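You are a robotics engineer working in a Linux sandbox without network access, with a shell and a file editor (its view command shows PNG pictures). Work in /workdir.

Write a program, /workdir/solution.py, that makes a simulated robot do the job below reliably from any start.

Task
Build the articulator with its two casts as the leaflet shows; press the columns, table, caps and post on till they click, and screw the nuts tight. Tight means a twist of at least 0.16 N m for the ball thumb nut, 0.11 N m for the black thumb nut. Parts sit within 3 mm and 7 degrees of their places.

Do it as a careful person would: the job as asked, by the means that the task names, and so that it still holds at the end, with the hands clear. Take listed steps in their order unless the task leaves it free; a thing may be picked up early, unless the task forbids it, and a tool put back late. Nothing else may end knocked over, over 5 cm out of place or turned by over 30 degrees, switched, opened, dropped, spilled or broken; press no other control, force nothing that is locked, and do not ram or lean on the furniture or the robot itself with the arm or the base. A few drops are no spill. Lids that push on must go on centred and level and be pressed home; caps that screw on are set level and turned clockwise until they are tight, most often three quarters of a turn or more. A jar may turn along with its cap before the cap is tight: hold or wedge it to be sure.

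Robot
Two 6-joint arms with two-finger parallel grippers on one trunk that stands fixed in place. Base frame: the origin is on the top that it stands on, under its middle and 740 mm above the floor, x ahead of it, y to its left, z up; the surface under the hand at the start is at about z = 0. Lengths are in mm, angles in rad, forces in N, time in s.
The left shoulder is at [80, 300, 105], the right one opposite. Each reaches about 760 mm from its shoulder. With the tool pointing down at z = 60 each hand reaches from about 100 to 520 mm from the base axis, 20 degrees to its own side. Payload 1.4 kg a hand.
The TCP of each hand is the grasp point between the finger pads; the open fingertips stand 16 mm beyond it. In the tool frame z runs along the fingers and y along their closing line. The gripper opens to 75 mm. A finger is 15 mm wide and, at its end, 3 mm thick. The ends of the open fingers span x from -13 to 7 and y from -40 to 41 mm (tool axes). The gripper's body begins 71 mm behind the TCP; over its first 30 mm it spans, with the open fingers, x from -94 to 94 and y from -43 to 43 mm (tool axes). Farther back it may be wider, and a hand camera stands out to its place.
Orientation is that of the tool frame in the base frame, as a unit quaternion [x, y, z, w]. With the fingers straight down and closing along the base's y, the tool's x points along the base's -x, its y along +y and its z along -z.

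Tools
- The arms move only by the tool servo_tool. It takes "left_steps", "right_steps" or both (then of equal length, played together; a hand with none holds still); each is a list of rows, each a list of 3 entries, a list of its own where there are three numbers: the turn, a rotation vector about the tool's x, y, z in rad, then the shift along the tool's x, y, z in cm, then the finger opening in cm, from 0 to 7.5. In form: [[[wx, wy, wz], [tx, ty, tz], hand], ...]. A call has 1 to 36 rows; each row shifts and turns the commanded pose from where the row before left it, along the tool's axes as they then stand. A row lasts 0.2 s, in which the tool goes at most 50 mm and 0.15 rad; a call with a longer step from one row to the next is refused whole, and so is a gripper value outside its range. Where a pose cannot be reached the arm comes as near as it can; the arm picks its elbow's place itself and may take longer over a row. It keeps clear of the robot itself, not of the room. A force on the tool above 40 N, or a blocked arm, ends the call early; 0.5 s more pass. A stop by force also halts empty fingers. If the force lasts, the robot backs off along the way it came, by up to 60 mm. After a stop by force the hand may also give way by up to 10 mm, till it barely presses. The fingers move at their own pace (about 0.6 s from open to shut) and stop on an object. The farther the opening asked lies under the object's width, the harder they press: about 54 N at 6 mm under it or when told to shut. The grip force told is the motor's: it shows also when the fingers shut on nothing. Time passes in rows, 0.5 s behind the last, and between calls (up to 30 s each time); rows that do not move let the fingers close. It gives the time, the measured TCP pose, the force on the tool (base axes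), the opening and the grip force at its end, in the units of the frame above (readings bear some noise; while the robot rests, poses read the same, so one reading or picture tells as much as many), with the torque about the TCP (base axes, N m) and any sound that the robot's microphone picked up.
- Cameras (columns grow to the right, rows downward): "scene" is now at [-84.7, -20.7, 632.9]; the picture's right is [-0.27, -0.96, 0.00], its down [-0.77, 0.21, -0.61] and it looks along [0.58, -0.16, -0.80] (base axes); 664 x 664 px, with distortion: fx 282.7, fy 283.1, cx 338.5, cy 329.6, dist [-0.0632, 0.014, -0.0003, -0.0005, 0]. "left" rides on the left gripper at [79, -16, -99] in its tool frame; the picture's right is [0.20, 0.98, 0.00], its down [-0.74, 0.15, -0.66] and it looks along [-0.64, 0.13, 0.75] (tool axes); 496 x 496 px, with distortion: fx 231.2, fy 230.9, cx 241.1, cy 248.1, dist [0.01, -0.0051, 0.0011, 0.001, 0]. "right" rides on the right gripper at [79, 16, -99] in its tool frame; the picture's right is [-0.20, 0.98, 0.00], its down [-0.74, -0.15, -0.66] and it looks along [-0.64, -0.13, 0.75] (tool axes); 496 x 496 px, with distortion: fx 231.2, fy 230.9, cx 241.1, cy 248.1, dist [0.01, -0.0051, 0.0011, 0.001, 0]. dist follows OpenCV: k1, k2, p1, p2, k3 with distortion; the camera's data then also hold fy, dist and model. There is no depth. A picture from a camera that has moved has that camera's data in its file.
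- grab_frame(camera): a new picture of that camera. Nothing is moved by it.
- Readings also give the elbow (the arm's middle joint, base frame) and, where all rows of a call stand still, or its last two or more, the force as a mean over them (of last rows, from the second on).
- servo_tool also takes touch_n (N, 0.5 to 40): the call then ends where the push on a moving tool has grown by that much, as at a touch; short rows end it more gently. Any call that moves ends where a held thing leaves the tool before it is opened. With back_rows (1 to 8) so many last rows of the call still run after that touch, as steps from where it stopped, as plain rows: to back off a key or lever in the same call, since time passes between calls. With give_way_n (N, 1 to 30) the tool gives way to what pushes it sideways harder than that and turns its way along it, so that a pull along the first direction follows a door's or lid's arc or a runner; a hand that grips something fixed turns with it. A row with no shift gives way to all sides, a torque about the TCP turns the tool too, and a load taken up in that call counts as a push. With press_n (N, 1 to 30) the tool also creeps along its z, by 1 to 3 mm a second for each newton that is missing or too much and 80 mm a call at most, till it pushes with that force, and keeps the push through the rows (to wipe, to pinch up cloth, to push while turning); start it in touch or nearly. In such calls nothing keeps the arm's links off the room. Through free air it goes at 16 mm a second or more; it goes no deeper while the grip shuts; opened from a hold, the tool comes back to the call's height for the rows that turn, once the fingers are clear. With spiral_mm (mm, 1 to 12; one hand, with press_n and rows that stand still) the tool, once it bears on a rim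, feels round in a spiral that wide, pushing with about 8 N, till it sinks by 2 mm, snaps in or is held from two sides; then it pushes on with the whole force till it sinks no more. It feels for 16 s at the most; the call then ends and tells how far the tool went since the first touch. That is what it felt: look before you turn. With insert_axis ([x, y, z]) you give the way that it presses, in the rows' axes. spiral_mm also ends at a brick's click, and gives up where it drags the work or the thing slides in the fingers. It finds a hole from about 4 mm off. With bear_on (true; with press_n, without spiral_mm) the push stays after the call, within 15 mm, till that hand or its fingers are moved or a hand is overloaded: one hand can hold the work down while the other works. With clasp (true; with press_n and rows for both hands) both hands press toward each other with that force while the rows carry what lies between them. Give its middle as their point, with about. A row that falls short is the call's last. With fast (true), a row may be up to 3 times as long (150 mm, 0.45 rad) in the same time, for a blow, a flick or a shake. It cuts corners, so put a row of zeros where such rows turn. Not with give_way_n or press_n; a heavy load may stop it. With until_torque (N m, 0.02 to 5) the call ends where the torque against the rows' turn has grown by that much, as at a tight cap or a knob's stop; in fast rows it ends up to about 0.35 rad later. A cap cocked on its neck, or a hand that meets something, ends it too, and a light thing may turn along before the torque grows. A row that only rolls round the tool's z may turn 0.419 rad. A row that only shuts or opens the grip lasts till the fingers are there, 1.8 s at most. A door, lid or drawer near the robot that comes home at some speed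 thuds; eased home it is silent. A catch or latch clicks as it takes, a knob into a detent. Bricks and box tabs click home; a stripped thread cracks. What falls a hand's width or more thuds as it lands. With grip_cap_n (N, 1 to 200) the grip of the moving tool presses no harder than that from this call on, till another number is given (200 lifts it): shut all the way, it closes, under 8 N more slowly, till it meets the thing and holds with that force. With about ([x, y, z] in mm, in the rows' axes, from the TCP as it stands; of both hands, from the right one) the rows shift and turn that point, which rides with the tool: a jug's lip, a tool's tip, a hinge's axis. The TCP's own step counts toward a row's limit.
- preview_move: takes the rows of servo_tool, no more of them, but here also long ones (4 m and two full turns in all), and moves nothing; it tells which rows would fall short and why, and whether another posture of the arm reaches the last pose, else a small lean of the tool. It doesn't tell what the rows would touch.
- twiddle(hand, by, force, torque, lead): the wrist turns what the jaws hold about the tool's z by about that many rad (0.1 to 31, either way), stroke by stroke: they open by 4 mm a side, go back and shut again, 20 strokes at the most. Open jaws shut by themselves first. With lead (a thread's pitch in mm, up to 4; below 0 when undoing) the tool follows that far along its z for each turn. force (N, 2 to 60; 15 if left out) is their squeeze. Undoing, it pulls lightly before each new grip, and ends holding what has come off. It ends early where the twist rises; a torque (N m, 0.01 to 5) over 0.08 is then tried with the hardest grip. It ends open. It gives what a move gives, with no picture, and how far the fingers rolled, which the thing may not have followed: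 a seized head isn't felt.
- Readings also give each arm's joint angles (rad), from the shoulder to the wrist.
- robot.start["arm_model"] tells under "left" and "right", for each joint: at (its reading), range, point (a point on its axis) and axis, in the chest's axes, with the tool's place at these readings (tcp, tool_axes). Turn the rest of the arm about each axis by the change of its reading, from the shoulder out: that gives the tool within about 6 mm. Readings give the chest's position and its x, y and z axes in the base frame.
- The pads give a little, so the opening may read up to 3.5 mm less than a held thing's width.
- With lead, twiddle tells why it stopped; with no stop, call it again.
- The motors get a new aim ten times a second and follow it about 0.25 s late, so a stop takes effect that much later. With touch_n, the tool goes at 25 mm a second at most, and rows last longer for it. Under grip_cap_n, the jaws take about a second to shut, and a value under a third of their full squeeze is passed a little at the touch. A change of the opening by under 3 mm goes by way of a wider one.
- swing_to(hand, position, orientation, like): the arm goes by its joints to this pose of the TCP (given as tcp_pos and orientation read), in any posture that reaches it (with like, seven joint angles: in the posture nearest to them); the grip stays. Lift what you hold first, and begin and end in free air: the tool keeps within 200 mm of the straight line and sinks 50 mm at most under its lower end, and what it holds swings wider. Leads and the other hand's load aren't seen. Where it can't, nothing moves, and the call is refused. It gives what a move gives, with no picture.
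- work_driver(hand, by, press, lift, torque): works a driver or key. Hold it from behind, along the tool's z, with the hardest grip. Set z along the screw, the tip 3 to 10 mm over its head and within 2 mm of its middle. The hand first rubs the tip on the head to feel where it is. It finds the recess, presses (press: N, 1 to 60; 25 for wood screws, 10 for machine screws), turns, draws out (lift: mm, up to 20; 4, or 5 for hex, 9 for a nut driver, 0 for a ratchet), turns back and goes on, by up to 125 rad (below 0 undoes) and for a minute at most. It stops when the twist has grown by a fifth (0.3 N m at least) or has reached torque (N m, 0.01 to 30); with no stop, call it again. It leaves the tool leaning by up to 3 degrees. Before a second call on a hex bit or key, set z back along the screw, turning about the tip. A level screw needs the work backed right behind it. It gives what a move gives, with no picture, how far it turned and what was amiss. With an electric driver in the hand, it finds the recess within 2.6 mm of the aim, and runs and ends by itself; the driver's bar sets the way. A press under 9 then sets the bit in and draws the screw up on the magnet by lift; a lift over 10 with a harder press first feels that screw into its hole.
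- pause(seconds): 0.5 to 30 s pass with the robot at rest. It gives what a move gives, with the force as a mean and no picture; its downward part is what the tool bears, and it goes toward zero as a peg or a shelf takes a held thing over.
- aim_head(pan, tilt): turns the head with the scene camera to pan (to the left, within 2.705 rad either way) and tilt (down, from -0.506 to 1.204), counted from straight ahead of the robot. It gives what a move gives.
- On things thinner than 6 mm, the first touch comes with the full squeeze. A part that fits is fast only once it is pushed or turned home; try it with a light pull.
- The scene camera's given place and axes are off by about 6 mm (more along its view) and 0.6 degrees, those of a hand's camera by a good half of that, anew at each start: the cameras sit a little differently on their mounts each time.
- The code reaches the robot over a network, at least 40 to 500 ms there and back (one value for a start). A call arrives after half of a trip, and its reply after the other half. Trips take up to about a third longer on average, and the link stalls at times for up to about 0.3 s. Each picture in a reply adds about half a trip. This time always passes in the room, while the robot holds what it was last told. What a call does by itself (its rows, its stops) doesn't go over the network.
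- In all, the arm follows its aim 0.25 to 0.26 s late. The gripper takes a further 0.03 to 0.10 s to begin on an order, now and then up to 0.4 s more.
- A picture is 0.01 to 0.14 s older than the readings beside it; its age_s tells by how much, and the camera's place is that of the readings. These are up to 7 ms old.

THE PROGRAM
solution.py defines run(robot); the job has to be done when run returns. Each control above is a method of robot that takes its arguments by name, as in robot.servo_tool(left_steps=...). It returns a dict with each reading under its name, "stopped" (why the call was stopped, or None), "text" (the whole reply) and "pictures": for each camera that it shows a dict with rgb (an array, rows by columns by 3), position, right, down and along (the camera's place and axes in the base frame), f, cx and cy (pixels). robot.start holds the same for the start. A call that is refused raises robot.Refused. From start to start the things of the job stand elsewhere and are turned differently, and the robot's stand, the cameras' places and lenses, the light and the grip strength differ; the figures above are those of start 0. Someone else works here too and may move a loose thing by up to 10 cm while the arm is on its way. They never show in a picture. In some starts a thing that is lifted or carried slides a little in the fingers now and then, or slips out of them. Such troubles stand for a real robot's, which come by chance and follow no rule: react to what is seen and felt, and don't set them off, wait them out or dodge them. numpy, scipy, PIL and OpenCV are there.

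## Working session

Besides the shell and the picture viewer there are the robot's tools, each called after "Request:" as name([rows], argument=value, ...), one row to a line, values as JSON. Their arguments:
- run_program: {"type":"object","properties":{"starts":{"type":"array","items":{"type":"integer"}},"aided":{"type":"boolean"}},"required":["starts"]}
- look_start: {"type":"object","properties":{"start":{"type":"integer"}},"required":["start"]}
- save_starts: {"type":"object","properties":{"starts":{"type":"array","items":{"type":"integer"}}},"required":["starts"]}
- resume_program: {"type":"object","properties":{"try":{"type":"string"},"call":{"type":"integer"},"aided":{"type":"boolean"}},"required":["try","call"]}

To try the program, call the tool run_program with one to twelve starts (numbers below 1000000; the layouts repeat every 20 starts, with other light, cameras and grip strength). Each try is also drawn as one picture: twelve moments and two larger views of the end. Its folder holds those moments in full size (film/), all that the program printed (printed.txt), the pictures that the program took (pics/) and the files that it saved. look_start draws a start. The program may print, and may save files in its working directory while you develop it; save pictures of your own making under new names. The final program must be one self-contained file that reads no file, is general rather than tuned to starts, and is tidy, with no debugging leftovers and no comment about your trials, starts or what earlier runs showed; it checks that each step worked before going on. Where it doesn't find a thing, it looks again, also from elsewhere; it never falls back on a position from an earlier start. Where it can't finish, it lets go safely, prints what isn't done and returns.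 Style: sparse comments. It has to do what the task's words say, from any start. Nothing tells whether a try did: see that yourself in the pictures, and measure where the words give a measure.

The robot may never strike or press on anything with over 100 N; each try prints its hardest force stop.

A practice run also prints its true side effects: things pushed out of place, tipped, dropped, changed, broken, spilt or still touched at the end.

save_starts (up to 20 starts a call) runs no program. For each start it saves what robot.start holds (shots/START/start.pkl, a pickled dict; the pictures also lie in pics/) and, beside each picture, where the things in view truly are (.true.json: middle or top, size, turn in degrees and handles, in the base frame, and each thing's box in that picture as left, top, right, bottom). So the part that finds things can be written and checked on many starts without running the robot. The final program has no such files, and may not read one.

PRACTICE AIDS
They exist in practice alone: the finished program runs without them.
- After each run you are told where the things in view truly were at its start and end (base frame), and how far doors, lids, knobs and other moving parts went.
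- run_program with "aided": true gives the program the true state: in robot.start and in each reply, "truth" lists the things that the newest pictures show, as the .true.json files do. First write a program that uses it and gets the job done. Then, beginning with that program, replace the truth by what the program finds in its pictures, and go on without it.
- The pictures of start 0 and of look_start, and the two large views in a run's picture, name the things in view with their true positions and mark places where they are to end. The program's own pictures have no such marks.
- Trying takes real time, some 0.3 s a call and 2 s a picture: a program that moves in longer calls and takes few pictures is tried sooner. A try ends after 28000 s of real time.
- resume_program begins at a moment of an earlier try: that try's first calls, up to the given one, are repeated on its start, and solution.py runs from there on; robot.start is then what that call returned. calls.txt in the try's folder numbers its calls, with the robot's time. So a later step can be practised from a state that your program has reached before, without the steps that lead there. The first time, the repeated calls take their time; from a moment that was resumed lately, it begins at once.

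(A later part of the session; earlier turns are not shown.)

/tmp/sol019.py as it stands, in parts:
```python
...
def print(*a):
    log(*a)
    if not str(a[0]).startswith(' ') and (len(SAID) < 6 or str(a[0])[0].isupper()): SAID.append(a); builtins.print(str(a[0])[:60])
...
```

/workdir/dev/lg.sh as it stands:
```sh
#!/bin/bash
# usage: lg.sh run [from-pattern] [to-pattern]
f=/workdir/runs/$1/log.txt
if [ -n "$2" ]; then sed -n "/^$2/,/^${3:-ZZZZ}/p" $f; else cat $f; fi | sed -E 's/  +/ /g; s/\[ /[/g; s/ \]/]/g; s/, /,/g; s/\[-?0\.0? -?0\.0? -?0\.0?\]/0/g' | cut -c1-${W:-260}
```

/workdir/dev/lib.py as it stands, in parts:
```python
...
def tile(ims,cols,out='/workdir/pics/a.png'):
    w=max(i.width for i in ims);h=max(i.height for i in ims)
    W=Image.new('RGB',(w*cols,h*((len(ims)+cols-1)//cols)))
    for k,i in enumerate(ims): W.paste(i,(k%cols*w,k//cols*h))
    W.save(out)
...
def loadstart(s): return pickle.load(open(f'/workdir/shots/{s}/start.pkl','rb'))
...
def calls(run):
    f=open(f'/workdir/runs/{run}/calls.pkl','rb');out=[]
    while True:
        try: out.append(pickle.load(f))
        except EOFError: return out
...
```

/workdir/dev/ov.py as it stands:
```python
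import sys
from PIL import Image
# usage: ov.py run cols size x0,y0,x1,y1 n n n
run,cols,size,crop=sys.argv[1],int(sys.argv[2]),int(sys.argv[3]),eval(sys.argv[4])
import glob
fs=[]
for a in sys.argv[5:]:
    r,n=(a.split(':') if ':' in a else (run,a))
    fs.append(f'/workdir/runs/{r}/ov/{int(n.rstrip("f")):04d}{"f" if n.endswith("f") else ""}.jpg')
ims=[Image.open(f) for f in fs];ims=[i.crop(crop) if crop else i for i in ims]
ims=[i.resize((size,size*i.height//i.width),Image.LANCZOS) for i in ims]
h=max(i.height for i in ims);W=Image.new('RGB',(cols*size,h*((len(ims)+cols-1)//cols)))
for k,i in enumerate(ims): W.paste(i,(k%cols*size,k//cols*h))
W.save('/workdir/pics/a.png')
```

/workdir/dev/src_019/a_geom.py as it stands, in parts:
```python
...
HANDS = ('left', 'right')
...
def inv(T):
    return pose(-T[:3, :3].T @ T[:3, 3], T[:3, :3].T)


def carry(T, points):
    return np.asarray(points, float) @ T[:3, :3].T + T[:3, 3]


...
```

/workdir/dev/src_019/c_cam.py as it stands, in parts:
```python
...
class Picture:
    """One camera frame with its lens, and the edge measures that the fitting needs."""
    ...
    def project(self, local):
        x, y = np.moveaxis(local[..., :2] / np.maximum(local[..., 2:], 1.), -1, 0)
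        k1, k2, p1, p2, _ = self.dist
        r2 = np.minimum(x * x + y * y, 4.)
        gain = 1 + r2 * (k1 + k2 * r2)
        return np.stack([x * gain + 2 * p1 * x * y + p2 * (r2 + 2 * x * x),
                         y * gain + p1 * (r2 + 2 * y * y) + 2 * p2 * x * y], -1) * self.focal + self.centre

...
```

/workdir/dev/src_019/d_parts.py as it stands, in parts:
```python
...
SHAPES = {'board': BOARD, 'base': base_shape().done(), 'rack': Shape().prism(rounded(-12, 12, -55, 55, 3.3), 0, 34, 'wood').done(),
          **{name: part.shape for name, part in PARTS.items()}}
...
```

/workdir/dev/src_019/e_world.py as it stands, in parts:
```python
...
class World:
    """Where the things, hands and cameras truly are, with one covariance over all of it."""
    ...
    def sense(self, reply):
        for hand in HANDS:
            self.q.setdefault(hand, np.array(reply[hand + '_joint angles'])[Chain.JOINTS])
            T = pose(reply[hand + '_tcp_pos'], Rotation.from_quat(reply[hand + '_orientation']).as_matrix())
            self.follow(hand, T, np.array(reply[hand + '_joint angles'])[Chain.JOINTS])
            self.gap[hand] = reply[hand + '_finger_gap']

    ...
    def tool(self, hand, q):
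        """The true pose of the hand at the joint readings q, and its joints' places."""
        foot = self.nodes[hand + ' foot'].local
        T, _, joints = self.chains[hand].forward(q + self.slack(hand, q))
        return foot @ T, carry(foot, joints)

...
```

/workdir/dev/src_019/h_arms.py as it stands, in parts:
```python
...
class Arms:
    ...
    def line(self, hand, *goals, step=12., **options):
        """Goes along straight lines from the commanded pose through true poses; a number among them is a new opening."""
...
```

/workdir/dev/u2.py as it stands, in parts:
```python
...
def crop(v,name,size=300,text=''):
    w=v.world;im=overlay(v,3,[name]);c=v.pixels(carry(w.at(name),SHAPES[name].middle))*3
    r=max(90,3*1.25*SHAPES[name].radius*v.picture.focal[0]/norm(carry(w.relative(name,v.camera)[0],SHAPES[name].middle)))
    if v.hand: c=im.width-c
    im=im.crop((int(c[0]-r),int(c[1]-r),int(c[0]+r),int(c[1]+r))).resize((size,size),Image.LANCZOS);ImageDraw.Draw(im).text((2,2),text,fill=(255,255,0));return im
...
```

```bash
cd /workdir; python3 dev/ov.py 019_start57 2 640 None 437 439 443 445
```

```text
(no output)
```

View /workdir/pics/a.png

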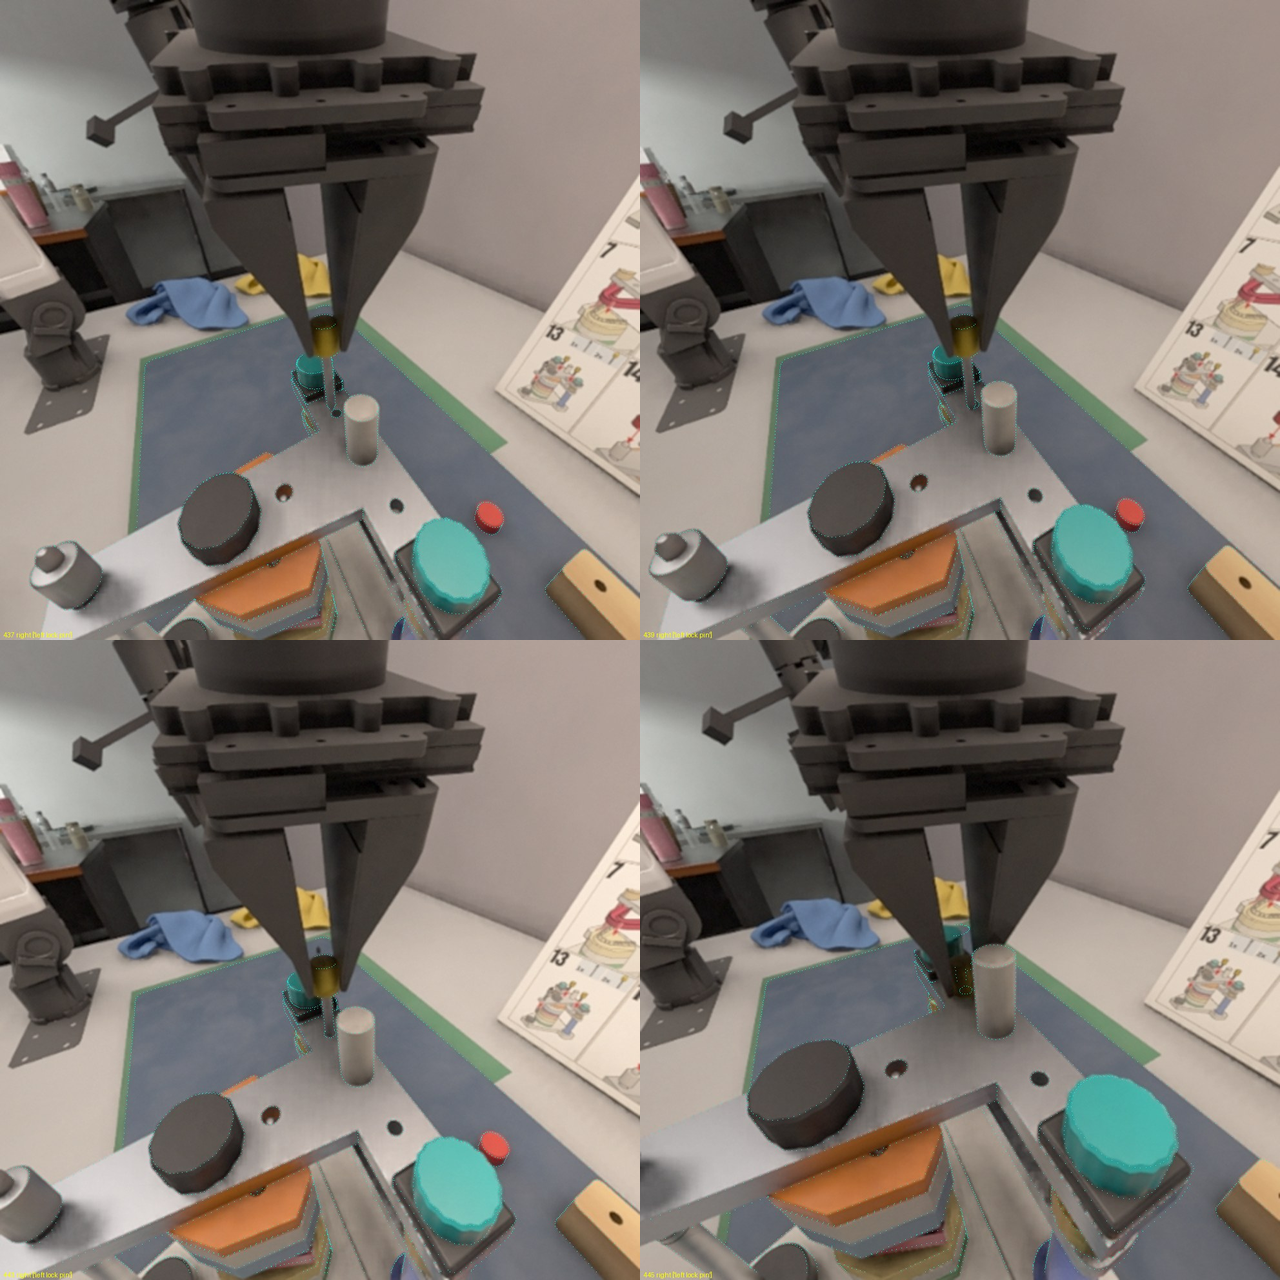

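```bash
cd /workdir; W=190 dev/lg.sh 019_start59 "ADD red cap" | head -18 | tail -10; echo; W=215 dev/lg.sh 019_start54 "ADD orange plate" "ADD upper frame" | head -64
```

```text
477 t925 r=1rows 0 0 g0 grip_cap_n=200 -> [407.3,-110.8,27.9] F [3.7,1.7,0.9] M [-0.03,0.09,-0.01] gap 16.5 60.7
478 t926 r=2rows [-4.4 -0.6 -14.2] 0 g0 -> [406.8,-111.8,42.2] F [-2.7,-1.0,-3.0] M [0.06,-0.02,0.0] gap 16.5 59.6
479 t931 r=19rows [-1.1 203.9 -174.3] [0.01 0.03 0.17] g0 -> [194.2,-84.5,209.0] F [2.5,4.2,5.1] M [-0.03,0.03,-0.06] gap 16.4 59.7
480 LOOK right 0.3s all 0.89 {'red cap': [0.96,65.73,0.59,0.36]}
481 t933 r=4rows [3.1 -0.3 14.1] [-0. 0.04 0.01] g0 -> [194.5,-84.0,195.1] F [1.0,1.8,1.8] M [-0.05,0.03,-0.01] gap 16.4 60.2
482 LOOK right 0.3s all 0.89 {'red cap': [0.93,67.77,0.56,0.38]}
 off [-0.63 -1.32 1.44] [-5.03 2.55 0.13] in hand [2.19 -0.14 17.9]
483 t935 r=5rows [0.9 -0.1 0.7] [0. -0.1 0.] g0 -> [193.9,-84.4,194.7] F [1.6,3.8,3.2] M [-0.11,0.0,-0.01] gap 16.4 60.1
484 LOOK right 0.3s all 0.89 {'red cap': [1.0,65.44,0.58,0.36]}
 off [0.16 0.64 0.02] [4.13 -2.89 -0.11] in hand [0.96 -0.3 19.2]

ADD orange plate
SNAP 265
 plan 0.3s right c0.73 grip1 pitch 24 slant 24 yaw 42
266 t520 r=15rows [-37.2 -152.5 55.7] [-0.22 -0.25 -1.46] g75 -> [318.6,-246.8,68.6] F [-1.4,0.7,2.1] M [-0.04,0.09,-0.07] gap 75.3 0.1
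267 LOOK right 0.2s all 0.95 {'orange plate': [0.99,503.21,0.79,0.97]}
268 t521 r=4rows [14.8 0.5 32.6] [-0.01 0. -0.] g75 -> [318.3,-246.6,32.9] F [1.7,1.1,2.2] M [-0.03,0.08,0.0] gap 75.3 0.0
269 LOOK right 0.2s all 0.93 {}
270 t523 r=2rows [2.3 0.4 5.2] 0 g75 -> [318.2,-246.6,26.6] F [-6.6,0.8,2.7] M [-0.14,-0.14,-0.06] gap 74.8 0.0
271 t524 r=1rows 0 0 g0 grip_cap_n=200 -> [318.5,-246.2,26.8] F [-2.6,-0.4,1.8] M [-0.01,-0.01,-0.04] gap 61.2 52.7
272 t525 r=2rows [-6.7 -0.1 -13.6] 0 g0 -> [318.9,-246.3,40.3] F [-0.7,0.4,-2.8] M [0.02,0.0,-0.04] gap 61.2 53.5
273 t528 r=17rows [-95.8 168.8 -95.5] [-0.01 -0.01 -0.01] g0 -> [314.4,-219.6,181.8] F [2.2,1.6,1.9] M [-0.06,-0.02,-0.08] gap 0.1 35.8 stopped in row 10 (right hand): the held thing left the tool
the orange plate slipped out of the right hand
274 t530 r=5rows [-12.1 0.1 -27.4] 0 g30 -> [313.8,-220.1,211.2] F [-3.1,0.3,-4.0] M [0.0,-0.04,-0.01] gap 29.8 0.0
275 t531 r=6rows [28.6 1.1 69.4] [0.14 0.38 0.55] g75 -> [304.1,-220.2,137.9] F [-4.2,-0.9,-3.4] M [-0.04,-0.05,-0.03] gap 74.2 0.1
276 LOOK right 0.2s all 0.94 {}
 FIND 1.6s {'orange plate': ([361,-235],154,[0.94,267.58,0.71,0.81])} still []
ADD orange plate
SNAP 276
 plan 0.1s None
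 plan 1.0s right c4.55 grip2 pitch 120 slant 50 yaw -41
277 t537 r=9rows [-30.5 -27.6 67.2] [-0.16 -0.87 0.7] g69 -> [346.2,-248.4,79.0] F [-1.0,0.9,3.6] M [0.09,0.13,0.07] gap 69.1 0.0
278 LOOK right 0.1s all 0.95 {'orange plate': [0.93,440.03,0.75,0.91]}
279 t539 r=4rows [24.6 -1. 24.1] [0. -0.01 0.01] g69 -> [351.2,-236.9,48.6] F [-1.0,-1.5,2.6] M [-0.03,0.09,0.08] gap 69.1 0.0
280 LOOK right 0.1s all 0.87 {'base': [0.49,252.92,0.74,0.08],'blue column': [0.43,74.31,0.88,0.15]}
281 t540 r=3rows [4.4 1.3 4.2] 0 g69 -> [353.3,-233.7,42.5] F [-3.8,-2.6,0.5] M [-0.04,0.11,0.05] gap 69.1 0.0
282 t542 r=1rows 0 0 g0 grip_cap_n=200 -> [354.5,-233.9,42.7] F [-0.1,-0.9,0.4] M [-0.03,0.02,0.01] gap 53.5 53.1
283 t542 r=2rows [-10.8 6.1 -8.3] [0. -0. 0.01] g0 -> [354.3,-233.8,56.5] F [0.9,-1.1,-3.8] M [0.02,-0.07,0.07] gap 53.5 52.8
284 t552 r=36rows [-41.7 186.1 -118.9] [-0.73 0.37 -3.17] g0 -> [174.2,-135.3,64.8] F [-0.5,-0.4,-2.3] M [0.07,0.03,-0.09] gap 53.5 52.6
285 t554 r=15rows [-1. 64.2 16.3] [-0.3 0.27 -0.11] g0 -> [141.6,-119.5,72.3] F [-0.8,3.9,0.8] M [-0.11,0.3,-0.11] gap 53.5 52.8 right hand out of reach,approached as far as the arm can: r
286 t555 r=6rows [24.4 77. 41.1] [-0.29 0.15 0.5] g0 -> [141.6,-119.5,72.5] F [-1.1,1.8,1.0] M [-0.21,0.26,-0.13] gap 53.5 52.5 right hand out of reach,approached as far as the arm can: r
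287 t556 r=5rows [24.5 77. 41.2] [-0.3 0.15 0.5] g0 -> [141.6,-119.5,72.5] F [-1.2,2.9,1.6] M [-0.18,0.21,-0.12] gap 53.5 52.2 right hand out of reach,approached as far as the arm can: r
the right hand is blocked
ADD orange plate
SNAP 287
288 t560 r=17rows [121.7 137.4 123.6] [-1.05 -0.02 1.4] g0 -> [199.2,-317.7,89.2] F [-5.2,-3.3,7.5] M [-0.2,0.2,-0.04] gap 53.5 52.6 the right forearm leant on something,up to 49 N hardest press of base,trunk or arm
289 t562 r=1rows [-18.7 -2.4 13.9] [0. -0.02 0.02] g0 -> [197.1,-319.2,86.7] F [-3.9,-5.1,7.3] M [-0.19,0.19,-0.01] gap 53.5 52.6 the right forearm leant on something,up to 42 N hardest press of base,trunk or arm so
290 t563 r=1rows [-18.2 -4.6 11.] [0.01 -0.02 0.02] g0 -> [194.7,-321.1,87.8] F [-3.5,-5.1,8.8] M [-0.22,0.26,0.03] gap 53.5 53.1 the right forearm leant on something,up to 58 N hardest press of base,trunk or arm so
the right hand is blocked
ADD orange plate
SNAP 290
291 t564 r=4rows [-20.4 -24.3 13.8] [0.32 0.1 -0.23] g0 -> [219.8,-312.9,59.0] F [0.4,-1.2,2.2] M [-0.03,0.07,-0.06] gap 53.5 53.2 the right forearm leant on something,up to 36 N hardest press of base,trunk or arm s
292 LOOK right 0.1s all 0.93 {'orange plate': [0.95,307.55,0.76,0.85]}
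293 t566 r=3rows [-6.8 0.3 6.4] [0. 0.01 -0.01] g0 -> [220.3,-313.5,50.1] F [0.4,-2.1,3.7] M [0.23,0.23,-0.11] gap 53.5 53.0 hardest press of base,trunk or arm so far: 58 N stops so far: 3,the hardest at 40 N
294 LOOK right 0.1s all 0.94 {'orange plate': [0.94,307.5,0.76,0.85]}
 off [0.5 0.82 -2.78] [0.35 -0.04 0.06] in hand [-0.85 0.22 11.08]
295 t567 r=5rows [-6.2 1.2 5.7] 0 g0 touch_n=10 -> [220.0,-313.6,50.2] F [1.2,1.2,4.0] M [0.33,0.41,-0.22] gap 53.5 52.5 hardest press of base,trunk or arm so far: 58 N stops so far: 3,the hardest at 40 N stopped in
296 t570 r=8rows [34. -3.1 -27.6] 0 g62 -> [221.9,-312.7,91.6] F [-0.6,0.6,-4.1] M [0.11,-0.04,-0.09] gap 62.8 0.0 hardest press of base,trunk or arm so far: 58 N stops so far: 3,the hardest at 40 N
 FIND 1.4s {'orange plate': ([212,-307],0,[0.99,292.17,0.67,0.95])} still []
297 LOOK right 1.6s all 0.98 {'orange plate': [0.99,292.17,0.67,0.95]}
ADD orange plate
SNAP 297
 plan 0.3s right c0.74 grip0 pitch 16 slant 16 yaw -3
298 t577 r=24rows [8.4 -5.2 34.9] [-0.63 -0.19 1.98] g75 -> [215.6,-303.0,65.4] F [1.0,0.4,2.3] M [0.03,0.03,0.0] gap 74.7 0.1 hardest press of base,trunk or arm so far: 58 N stops so far: 3,the hardest at 40 N
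299 LOOK right 0.1s all 0.88 {'orange plate': [0.87,426.26,0.86,1.0]}
300 t579 r=4rows [-7.9 0.6 34.5] [-0. 0.01 0.01] g75 -> [214.3,-303.7,30.5] F [-0.4,0.4,2.6] M [-0.01,0.06,0.01] gap 74.7 0.1 hardest press of base,trunk or arm so far: 58 N stops so far: 3,the hardest at 40 N
301 LOOK right 0.1s all 0.79 {'board': [0.4,308.0,1.0,0.19]}
302 t580 r=2rows [-0.7 -0.3 5.4] [-0. 0.01 0.] g75 -> [213.7,-304.3,24.5] F [0.1,0.6,2.6] M [0.03,0.02,-0.02] gap 74.7 0.1 hardest press of base,trunk or arm so far: 58 N stops so far: 3,the hardest at 40 N
303 t582 r=1rows 0 0 g0 grip_cap_n=200 -> [213.4,-304.0,24.3] F [0.0,0.7,3.4] M [0.0,-0.07,-0.03] gap 61.0 53.2 hardest press of base,trunk or arm so far: 58 N stops so far: 3,the hardest at 40 N
304 t583 r=2rows [3.9 -0.2 -14.1] 0 g0 -> [214.5,-303.9,37.0] F [0.9,0.4,-3.9] M [0.02,-0.04,0.0] gap 61.0 52.7 hardest press of base,trunk or arm so far: 58 N stops so far: 3,the hardest at 40 N
305 t588 r=24rows [33.7 214. -90.9] [-0.14 -0.15 0.7] g0 -> [256.8,-80.4,165.3] F [-0.1,-1.4,-0.1] M [0.02,0.0,0.06] gap 61.0 53.1 hardest press of base,trunk or arm so far: 58 N stops so far: 3,the hardest at 40 N
306 LOOK right 0.2s all 0.91 {'orange plate': [0.99,476.71,0.73,0.89]}
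307 t590 r=4rows [-2.1 0.1 15.1] [0. -0.01 0.] g0 -> [255.0,-79.2,149.2] F [1.4,0.6,0.8] M [-0.01,0.06,0.05] gap 61.0 52.8 hardest press of base,trunk or arm so far: 58 N stops so far: 3,the hardest at 40 N
308 LOOK right 0.2s all 0.87 {'wax bite': [0.56,33.27,0.08,0.1],'upper cast': [0.62,249.09,0.34,0.41],'orange plate': [0.99,477.15,0.75,0.89]}
 off [-0.13 -0.08 0.06] [-0.05 0.66 0.07] in hand [-2.06 -4.51 18.48]
```

```bash
cd /workdir; ls runs/019_start54; grep -l "leant" runs/*/log.txt; grep -c "out of reach" runs/01[89]*/log.txt | grep -v ":0"; cat > /tmp/c3.py <<'E'
exec(open('/workdir/dev/lib.py').read())
C=calls('019_start54'); w=World(C[0],SHAPES)
for i in range(283,297):
    n,k,r=C[i]
    if n!='servo_tool': continue
    w.sense(r); T,j=w.tool('right',w.q['right'])
    print(i,'q',w.q['right'],'tcp',T[:3,3].round(),'z',T[:3,2],'x',T[:3,0]); print('    joints',j[1:].round().tolist())
    print('    ',[l[:330] for l in r['text'].split('\n') if l.strip() and not l.startswith(('left_','right_','chest','head','time'))])
print(w.chains['right'].range)
E
python3 /tmp/c3.py
```

```text
calls.pkl
calls.txt
film
film.png
log.txt
ov
pics
printed.txt
snap
solution.py
runs/019_start54/log.txt
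runs/019_start51/log.txt:1
runs/019_start54/log.txt:3
283 q [ 0.25 -0.45  2.7  -0.    1.8   0.73] tcp [ 353. -234.   55.] z [ 0.79 -0.03 -0.62] x [-0.5   0.54 -0.67]
    joints [[80.0, -295.0, 105.0], [-31.0, -323.0, 343.0], [189.0, -267.0, 235.0], [269.0, -246.0, 218.0], [272.0, -254.0, 166.0]]
     ["right joints allow a turn about the tool's z of: [1.222, -2.967]"]
284 q [ 1.65 -0.27  2.51  0.9   2.18 -1.06] tcp [ 174. -136.   65.] z [ 0.57  0.04 -0.82] x [ 0.75 -0.43  0.5 ]
    joints [[59.0, -280.0, 105.0], [64.0, -350.0, 359.0], [47.0, -122.0, 254.0], [44.0, -83.0, 179.0], [67.0, -121.0, 151.0]]
     ["right joints allow a turn about the tool's z of: [3.491, -0.349]"]
285 q [ 1.92 -0.14  2.49  1.07  2.26 -1.3 ] tcp [ 142. -119.   72.] z [ 0.67  0.02 -0.74] x [0.73 0.17 0.66]
    joints [[53.0, -281.0, 105.0], [66.0, -316.0, 366.0], [-9.0, -112.0, 238.0], [-15.0, -95.0, 156.0], [22.0, -130.0, 140.0]]
     ["right hand out of reach, approached as far as the arm can: row 10 (row 10: the arm would meet the robot's body; short by 11.0 mm and 0.07 rad)", "right joints allow a turn about the tool's z of: [0.349, -0.698]"]
286 q [ 1.92 -0.14  2.49  1.07  2.26 -1.3 ] tcp [ 142. -119.   72.] z [ 0.67  0.02 -0.74] x [0.73 0.17 0.66]
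    joints [[53.0, -281.0, 105.0], [66.0, -317.0, 366.0], [-8.0, -112.0, 238.0], [-15.0, -95.0, 157.0], [22.0, -130.0, 141.0]]
     ["right hand out of reach, approached as far as the arm can: row 1 (row 1: the arm would meet the robot's body; short by 14.0 mm and 0.087 rad)", "right joints allow a turn about the tool's z of: [0.349, -0.698]"]
287 q [ 1.92 -0.14  2.49  1.07  2.26 -1.3 ] tcp [ 142. -119.   72.] z [ 0.67  0.02 -0.74] x [0.73 0.17 0.66]
    joints [[53.0, -281.0, 105.0], [66.0, -316.0, 366.0], [-9.0, -112.0, 238.0], [-15.0, -95.0, 156.0], [22.0, -130.0, 141.0]]
     ["right hand out of reach, approached as far as the arm can: row 1 (row 1: the arm would meet the robot's body; short by 14.0 mm and 0.087 rad)", "right joints allow a turn about the tool's z of: [0.349, -0.698]"]
288 q [ 0.75 -0.03  2.37  1.37  2.12 -0.62] tcp [ 200. -317.   89.] z [ 0.02 -0.69 -0.72] x [-0.04 -0.72  0.69]
    joints [[75.0, -286.0, 105.0], [70.0, -291.0, 369.0], [228.0, -143.0, 240.0], [223.0, -147.0, 156.0], [199.0, -195.0, 152.0]]
     ["right joints allow a turn about the tool's z of: [0.698, -0.524]", 'the right forearm leant on something, up to 49 N', 'hardest press of base, trunk or arm so far: 49 N', 'stops so far: 1', 'stopped in row 17 (right hand): the arm was blocked (forearm on something outside); the commanded pose is now the measured one']
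289 q [ 0.75 -0.03  2.39  1.36  2.11 -0.62] tcp [ 197. -319.   86.] z [ 0.01 -0.7  -0.72] x [-0.04 -0.72  0.7 ]
    joints [[75.0, -286.0, 105.0], [70.0, -291.0, 369.0], [227.0, -144.0, 237.0], [221.0, -149.0, 153.0], [198.0, -196.0, 150.0]]
     ["right joints allow a turn about the tool's z of: [0.524, -0.524]", 'the right forearm leant on something, up to 42 N', 'hardest press of base, trunk or arm so far: 49 N', 'stops so far: 2', 'stopped in row 1 (right hand): the arm was blocked (forearm on something outside); the commanded pose is now the measured one']
290 q [ 0.75 -0.01  2.39  1.38  2.11 -0.62] tcp [ 195. -321.   87.] z [-0.01 -0.71 -0.71] x [-0.02 -0.71  0.71]
    joints [[75.0, -286.0, 105.0], [72.0, -289.0, 369.0], [228.0, -143.0, 234.0], [221.0, -150.0, 151.0], [197.0, -197.0, 149.0]]
     ["right joints allow a turn about the tool's z of: [0.524, -0.524]", 'the right forearm leant on something, up to 58 N', 'hardest press of base, trunk or arm so far: 58 N', 'stops so far: 3, the hardest at 40 N', 'stopped in row 1 (right hand): the force on the tool passed its limit at 40 N (the readings are from after the stop); the commanded pose is now the measured one']
291 q [ 0.92  0.01  2.57  1.1   2.32 -0.76] tcp [ 220. -313.   59.] z [ 0.31 -0.71 -0.63] x [ 0.17 -0.61  0.77]
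    joints [[72.0, -284.0, 105.0], [74.0, -282.0, 369.0], [183.0, -138.0, 193.0], [181.0, -141.0, 110.0], [172.0, -193.0, 107.0]]
     ["right joints allow a turn about the tool's z of: [0.524, -0.524]", 'the right forearm leant on something, up to 36 N', 'hardest press of base, trunk or arm so far: 58 N', 'stops so far: 3, the hardest at 40 N']
293 q [ 0.92  0.06  2.59  1.05  2.33 -0.76] tcp [ 221. -313.   50.] z [ 0.32 -0.72 -0.62] x [ 0.18 -0.6   0.78]
    joints [[72.0, -284.0, 105.0], [81.0, -272.0, 369.0], [183.0, -137.0, 182.0], [180.0, -141.0, 98.0], [171.0, -193.0, 97.0]]
     ["right joints allow a turn about the tool's z of: [0.524, -0.698]", 'hardest press of base, trunk or arm so far: 58 N', 'stops so far: 3, the hardest at 40 N']
295 q [ 0.93  0.06  2.59  1.05  2.33 -0.76] tcp [ 220. -313.   50.] z [ 0.32 -0.72 -0.62] x [ 0.18 -0.59  0.78]
    joints [[72.0, -284.0, 105.0], [82.0, -271.0, 369.0], [183.0, -136.0, 181.0], [180.0, -141.0, 97.0], [171.0, -193.0, 96.0]]
     ["right joints allow a turn about the tool's z of: [0.524, -0.698]", 'hardest press of base, trunk or arm so far: 58 N', 'stops so far: 3, the hardest at 40 N', "stopped in row 3 (right hand): the force on the tool changed by as much as was asked; the commanded pose now lies on the row's line, as far along as the tool got"]
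296 q [ 0.92 -0.09  2.5   1.26  2.33 -0.77] tcp [ 222. -312.   91.] z [ 0.32 -0.71 -0.62] x [ 0.18 -0.6   0.78]
    joints [[72.0, -284.0, 105.0], [58.0, -302.0, 368.0], [184.0, -137.0, 224.0], [181.0, -140.0, 141.0], [172.0, -193.0, 139.0]]
     ["right joints allow a turn about the tool's z of: [0.698, -0.349]", 'hardest press of base, trunk or arm so far: 58 N', 'stops so far: 3, the hardest at 40 N']
[[-2.58  3.02]
 [-1.54  2.06]
 [ 0.03  3.05]
 [-1.54  1.54]
 [ 0.03  3.11]
 [-2.06  2.06]]
```

View /workdir/runs/019_start54/film.png

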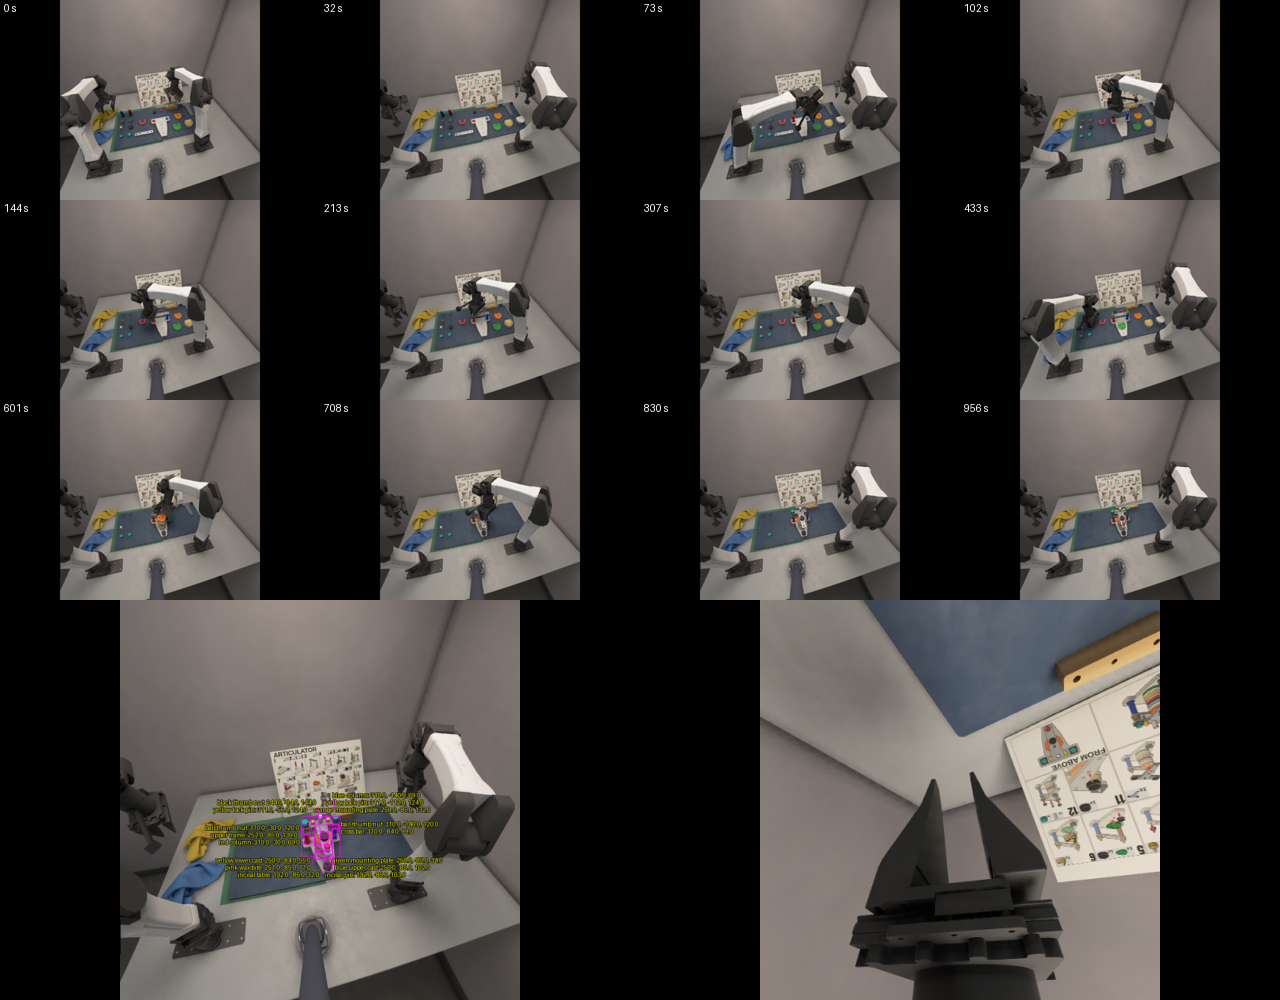

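```bash
cd /workdir; cat > /tmp/c4.py <<'E'
exec(open('/workdir/dev/lib.py').read())
ims=[]
def show(w,data,hand,S=3):
    P=Picture(data);C=inv(P.told);im=Image.fromarray((255*(P.rgb/255.)**.55).astype(np.uint8)).resize((664*S,)*2,Image.BICUBIC);d=ImageDraw.Draw(im)
    T,j=w.tool(hand,w.q[hand]);pts=np.r_[j,[T[:3,3]]];px=(P.project(carry(C,pts))+.5)*S
    d.line([tuple(p) for p in px],fill=(255,255,0))
    for k,p in enumerate(px): d.text(tuple(p),str(k),fill=(255,0,0))
    for k in (3,4,5):
        c=carry(C,j[k]);r=283*S*50/c[2];d.ellipse([*(px[k]-r),*(px[k]+r)],outline=(0,255,255))
    c=px[4];ims.append(im.crop((c[0]-300,c[1]-300,c[0]+300,c[1]+300)))
for s in (0,):
    st=loadstart(s);w=World(st,SHAPES)
    for h in HANDS: show(w,st['pictures']['scene'],h)
C=calls('019_start54'); w=World(C[0],SHAPES)
for n,k,r in C[1:]:
    if n=='servo_tool': w.sense(r)
    elif k.get('camera')=='scene':
        for h in HANDS: show(w,r['pictures']['scene'],h)
        break
tile(ims,2)
ch=w.chains['right'];print(ch.at,ch.point,ch.axis,ch.tool)
E
python3 /tmp/c4.py
```

```text
[0.21 0.43 1.28 1.43 1.57 0.21] [[  60.1 -299.9   64.1]
 [  79.7 -295.7  105. ]
 [ 186.9 -272.7  345.2]
 [ 432.2 -220.1  371.4]
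 [ 471.1 -211.8  297.6]
 [ 432.6 -219.9  262.1]] [[ 0.    0.    1.  ]
 [-0.21  0.98  0.  ]
 [-0.21  0.98  0.  ]
 [-0.21  0.98  0.  ]
 [-0.98 -0.21 -0.  ]
 [ 0.    0.01 -1.  ]] [[  -1.     -0.      0.    388.9 ]
 [  -0.      1.      0.01 -219.3 ]
 [  -0.      0.01   -1.    131.  ]
 [   0.      0.      0.      1.  ]]
```

View /workdir/pics/a.png

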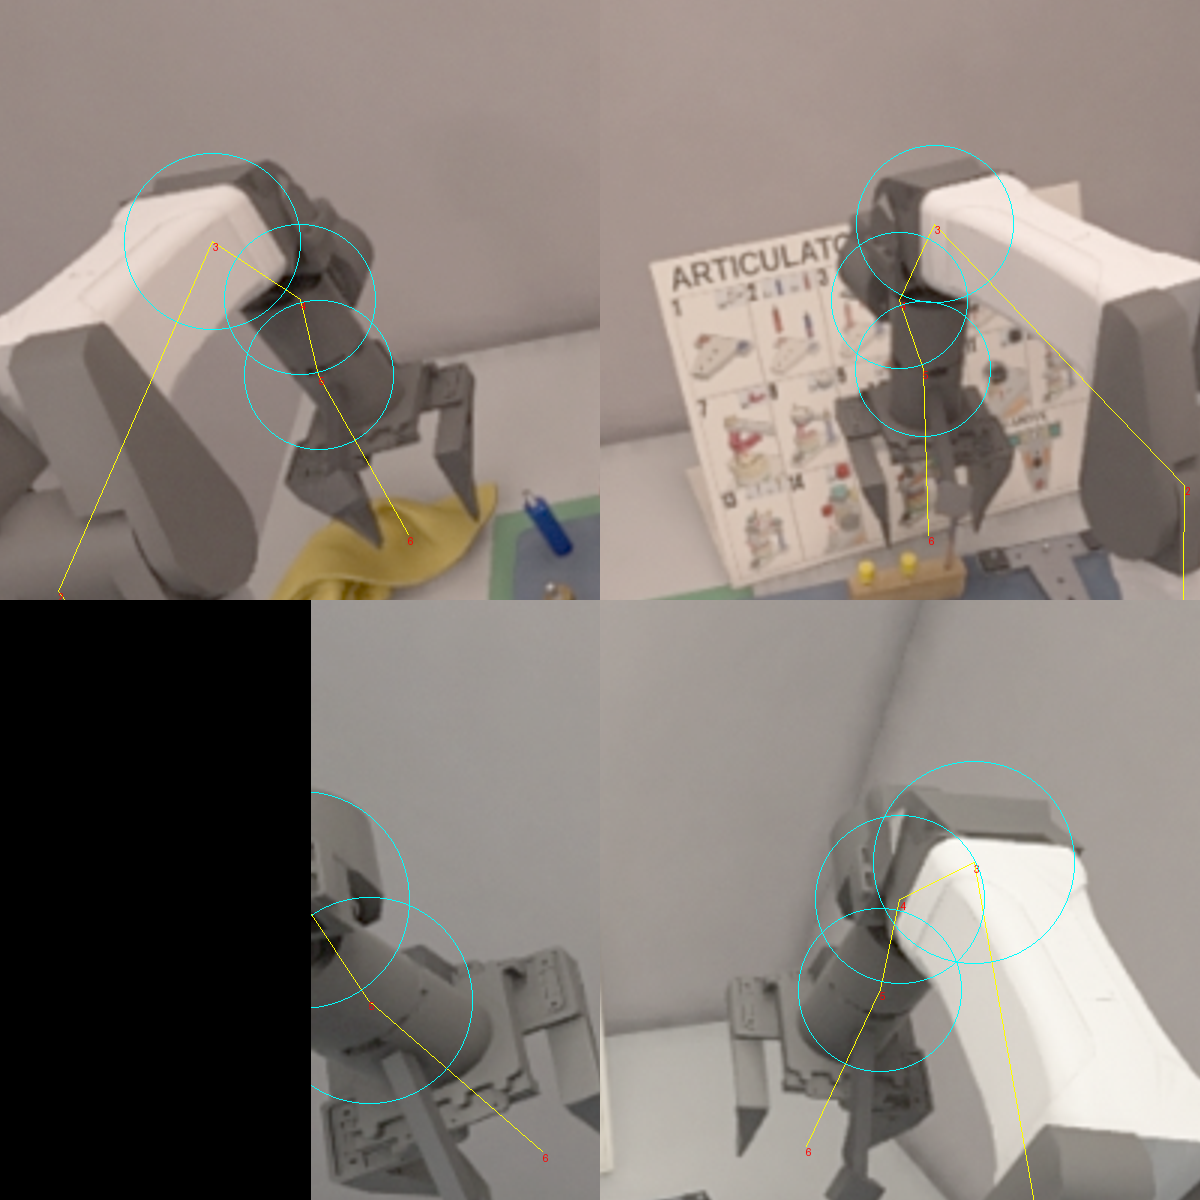

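```bash
cd /workdir; grep -B3 -A2 "out of reach" runs/019_start51/log.txt | sed -E 's/  +/ /g' | cut -c1-250; echo; W=200 dev/lg.sh 019_start49 "ADD right lock pin" "ADD red cap" | sed -n '13,48p'; echo;  W=200 dev/lg.sh 019_start52 "ADD left lock pin" "ADD right lock pin" | sed -n '14,44p'
```

```text
SNAP 389
 plan 0.7s right c0.38 grip0 pitch 16 slant 16 yaw 61
390 t901 l=14rows [113.2 438.2 -89.4] [-0.5 0.08 -1.06] g31 -> [308.9, 390.4, 215.3] F [3.7, 1.2, 4.5] M [0.03, 0.08, 0.05] gap 30.9 0.0
391 t906 r=23rows [-85.4 622.7 201.4] [-0.67 0.07 -1.27] g36 -> [248.3, 160.2, 225.5] F [0.5, -2.5, 1.5] M [0.09, -0.04, 0.02] gap 37.0 0.1 right hand out of reach, approached as far as the arm can: r
392 t908 r=4rows [ 68.6 13.2 130. ] [ 0.02 0.24 -0.03] g36 -> [233.6, 166.1, 79.2] F [0.4, 1.9, 0.9] M [-0.02, 0.02, 0.03] gap 37.0 0.0
393 LOOK right 0.1s all 0.95 {'right teal cap': [0.87, 185.02, 0.92, 1.0]}

456 t847 r=5rows [-13.7 44.7 4.7] [-0.01 -0. -0.] g0 -> [307.8,-111.0,225.6] F [3.4,1.9,2.7] M [-0.01,0.05,0.03] gap 12.7 50.0
457 LOOK right 0.3s all 0.87 {'right lock pin': [0.92,139.11,0.58,0.57]}
458 t849 r=4rows [6.4 -0.7 12.6] [0.01 0.01 0.] g0 -> [307.4,-112.0,211.8] F [4.2,1.1,3.9] M [-0.01,0.0,0.07] gap 12.7 50.3
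459 LOOK right 0.3s all 0.84 {'right ball nut': [0.59,119.06,0.56,0.37],'right lock pin': [0.91,139.16,0.6,0.57]}
 off [-2.1 -0.98 0.41] [0.17 0.3 -0.] in hand [20.18 0.48 59.79]
460 t852 r=7rows [7.5 -0.1 17.8] 0 g0 touch_n=14 -> [308.4,-111.9,203.2] F [-1.5,-1.5,1.3] M [-0.03,0.07,0.0] gap 12.7 50.1 stopped in row 7 (right hand): the force on the tool changed
461 LOOK right 0.3s all 0.85 {'right lock pin': [0.82,139.6,0.57,0.57]}
 seen [-0.4 -0.62 40.42] [0.37 -0.47 -0.]
462 t854 r=5rows [-3.5 -0.8 -6.6] 0 g0 -> [309.8,-111.9,209.2] F [-0.3,-0.4,-0.9] M [-0.02,0.04,-0.02] gap 12.7 49.8
463 LOOK right 0.3s all 0.85 {'right lock pin': [0.86,139.64,0.6,0.57]}
 off [-0.17 -1.32 -1.85] [-0.16 0.06 0.] in hand [20.39 0.52 59.55]
464 t856 r=7rows [7. 0.7 16.2] 0 g0 touch_n=14 -> [309.1,-112.6,203.5] F [-3.6,-1.6,-2.8] M [-0.04,0.02,-0.06] gap 12.7 49.6 stopped in row 7 (right hand): the force on the tool changed
465 LOOK right 0.3s all 0.86 {'right lock pin': [0.84,139.45,0.55,0.57]}
 seen [-0.43 -1.13 40.62] [0.44 -0.39 -0.]
466 t858 r=5rows [-2.1 -0.4 -7.2] 0 g0 -> [308.7,-113.9,208.5] F [3.6,3.3,3.3] M [-0.06,0.1,-0.04] gap 12.7 50.1
467 LOOK right 0.4s all 0.86 {'right lock pin': [0.86,139.22,0.57,0.57]}
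 off [-1.59 -1.78 -2.54] [0.26 0.01 -0.] in hand [20.22 0.53 59.53]
468 t860 r=7rows [6.2 -0. 16.2] 0 g0 touch_n=14 -> [309.7,-112.9,203.6] F [-2.5,-0.8,-1.3] M [-0.01,-0.03,-0.02] gap 12.7 50.3 stopped in row 7 (right hand): the force on the tool changed
469 LOOK right 0.3s all 0.85 {'right lock pin': [0.83,139.11,0.55,0.57]}
 seen [0.03 -1.17 40.63] [0.77 -0.59 -0.01]
470 t862 r=5rows [-5.6 0. -5.2] 0 g0 -> [309.9,-108.9,210.5] F [3.1,1.2,2.4] M [0.01,0.01,0.04] gap 12.7 50.2
471 LOOK right 0.3s all 0.85 {'left ball nut': [0.76,13.31,0.16,0.06],'right lock pin': [0.89,139.34,0.6,0.57]}
 off [0.15 -0.54 -0.64] [0.06 -0.13 -0.] in hand [20.23 0.52 59.43]
472 t865 r=7rows [7.6 0.6 16.9] 0 g0 touch_n=14 -> [310.7,-108.6,190.9] F [2.8,1.2,3.3] M [0.0,0.04,-0.02] gap 12.7 50.3
473 LOOK right 0.3s all 0.86 {'right lock pin': [0.92,107.72,0.53,0.43]}
 seen [0.82 1.63 28.07] [0.03 0.12 -0.]
474 t867 r=8rows [15.2 0.7 29.7] 0 g0 touch_n=14 -> [309.8,-109.6,162.0] F [0.2,0.1,11.1] M [0.1,0.15,-0.02] gap 12.7 49.7
475 LOOK right 0.3s all 0.85 {'upper cast': [0.61,400.13,0.93,0.44],'right lock pin': [0.89,39.45,0.03,0.21]}
 seen [-0.95 -4.86 0.55] [-6.36 1.27 0.05]
476 t870 r=5rows [-9.2 -0.6 -20.4] [0. -0.01 -0.] g22 -> [310.8,-109.7,179.1] F [-4.9,-1.8,-3.7] M [0.0,-0.03,0.0] gap 21.5 0.1
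477 LOOK right 0.2s all 0.85 {'right lock pin': [0.85,89.15,0.63,0.44]}
 ends [-0.79 -31.79 -31.4] [-3.93 4.89 74.95]
the right lock pin does not sit right
ADD right lock pin
SNAP 477
 plan 0.9s left c1.39 grip0 pitch 32 slant 38 yaw -90

465 LOOK right 0.4s all 0.88 {'incisal pin': [0.34,270.09,0.98,0.43],'left lock pin': [0.9,118.17,0.6,0.51]}
466 t894 r=4rows [4.7 1.4 13.4] [-0.01 -0. 0.] g0 -> [305.5,-46.1,212.0] F [3.0,3.6,3.5] M [-0.06,0.01,0.04] gap 12.5 55.4
467 LOOK right 0.3s all 0.88 {'incisal pin': [0.48,279.79,0.99,0.44],'left lock pin': [0.86,118.23,0.6,0.51]}
 off [-1.32 -0.71 -0.07] [-0.24 0.39 -0.] in hand [14.65 0.24 58.86]
468 t896 r=7rows [6.4 -0.1 17.8] [0.01 -0. 0.] g0 touch_n=14 -> [306.4,-45.3,194.0] F [3.4,2.9,3.7] M [-0.04,0.02,0.0] gap 12.5 54.7
469 LOOK right 0.4s all 0.88 {'wax bite': [0.78,61.42,0.1,0.12],'incisal pin': [0.54,188.97,0.97,0.28],'left lock pin': [0.92,95.17,0.44,0.39]}
 seen [0.1 0.28 29.58] [-0.05 -0.04 0.]
470 t899 r=8rows [11.4 1.5 30.7] 0 g0 touch_n=14 -> [305.6,-44.6,171.5] F [-2.6,-3.0,-2.9] M [0.02,-0.01,-0.03] gap 12.5 55.7 stopped in row 8 (right hand): the force on the tool changed
471 LOOK right 0.3s all 0.85 {'wax bite': [0.58,114.09,0.78,0.2],'left lock pin': [0.96,46.79,0.05,0.21]}
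 seen [0.36 2.07 7.16] [2.37 -0.96 -0.02]
472 t901 r=3rows [2.7 1. 11.5] [-0. 0.02 -0.] g0 touch_n=14 -> [305.4,-42.7,163.3] F [2.2,1.2,11.3] M [-0.09,0.18,0.01] gap 12.5 54.8
473 LOOK right 0.4s all 0.80 {'wax bite': [0.53,112.72,0.19,0.19],'right teal cap': [0.49,477.06,0.99,1.0],'left lock pin': [0.81,40.36,0.02,0.17]}
 seen [0.77 1.32 -0.16] [1.46 -0.54 -0.01]
474 t903 r=5rows [-8.9 -0.6 -22.8] [0. -0.02 -0.] g22 -> [306.2,-42.7,183.4] F [-2.7,-3.7,-4.3] M [0.04,-0.05,-0.04] gap 21.5 0.1
475 LOOK right 0.4s all 0.85 {'right ball nut': [0.72,90.9,0.14,0.15],'wax bite': [0.4,72.56,0.03,0.13],'incisal pin': [0.58,116.61,0.98,0.18],'left lock pin': [0.78,112.23,0.3,0.51]}
 FIND 1.3s {} still ['left lock pin']
 ends [6.32 30.05 87.71] [0.99 -1.09 75.]
the left lock pin does not sit right
476 t907 r=7rows [-10.1 13.9 -40.8] [0.17 0.01 0.78] g75 -> [290.6,-37.7,226.2] F [1.2,0.5,1.8] M [0.03,0.0,0.07] gap 75.1 0.0
477 LOOK right 0.2s all 0.91 {'right ball nut': [0.6,86.19,0.74,0.3]}
 FIND 1.5s {'left lock pin': ([310,-56],0,[0.95,118.61,0.69,0.6])} still []
ADD right lock pin
```

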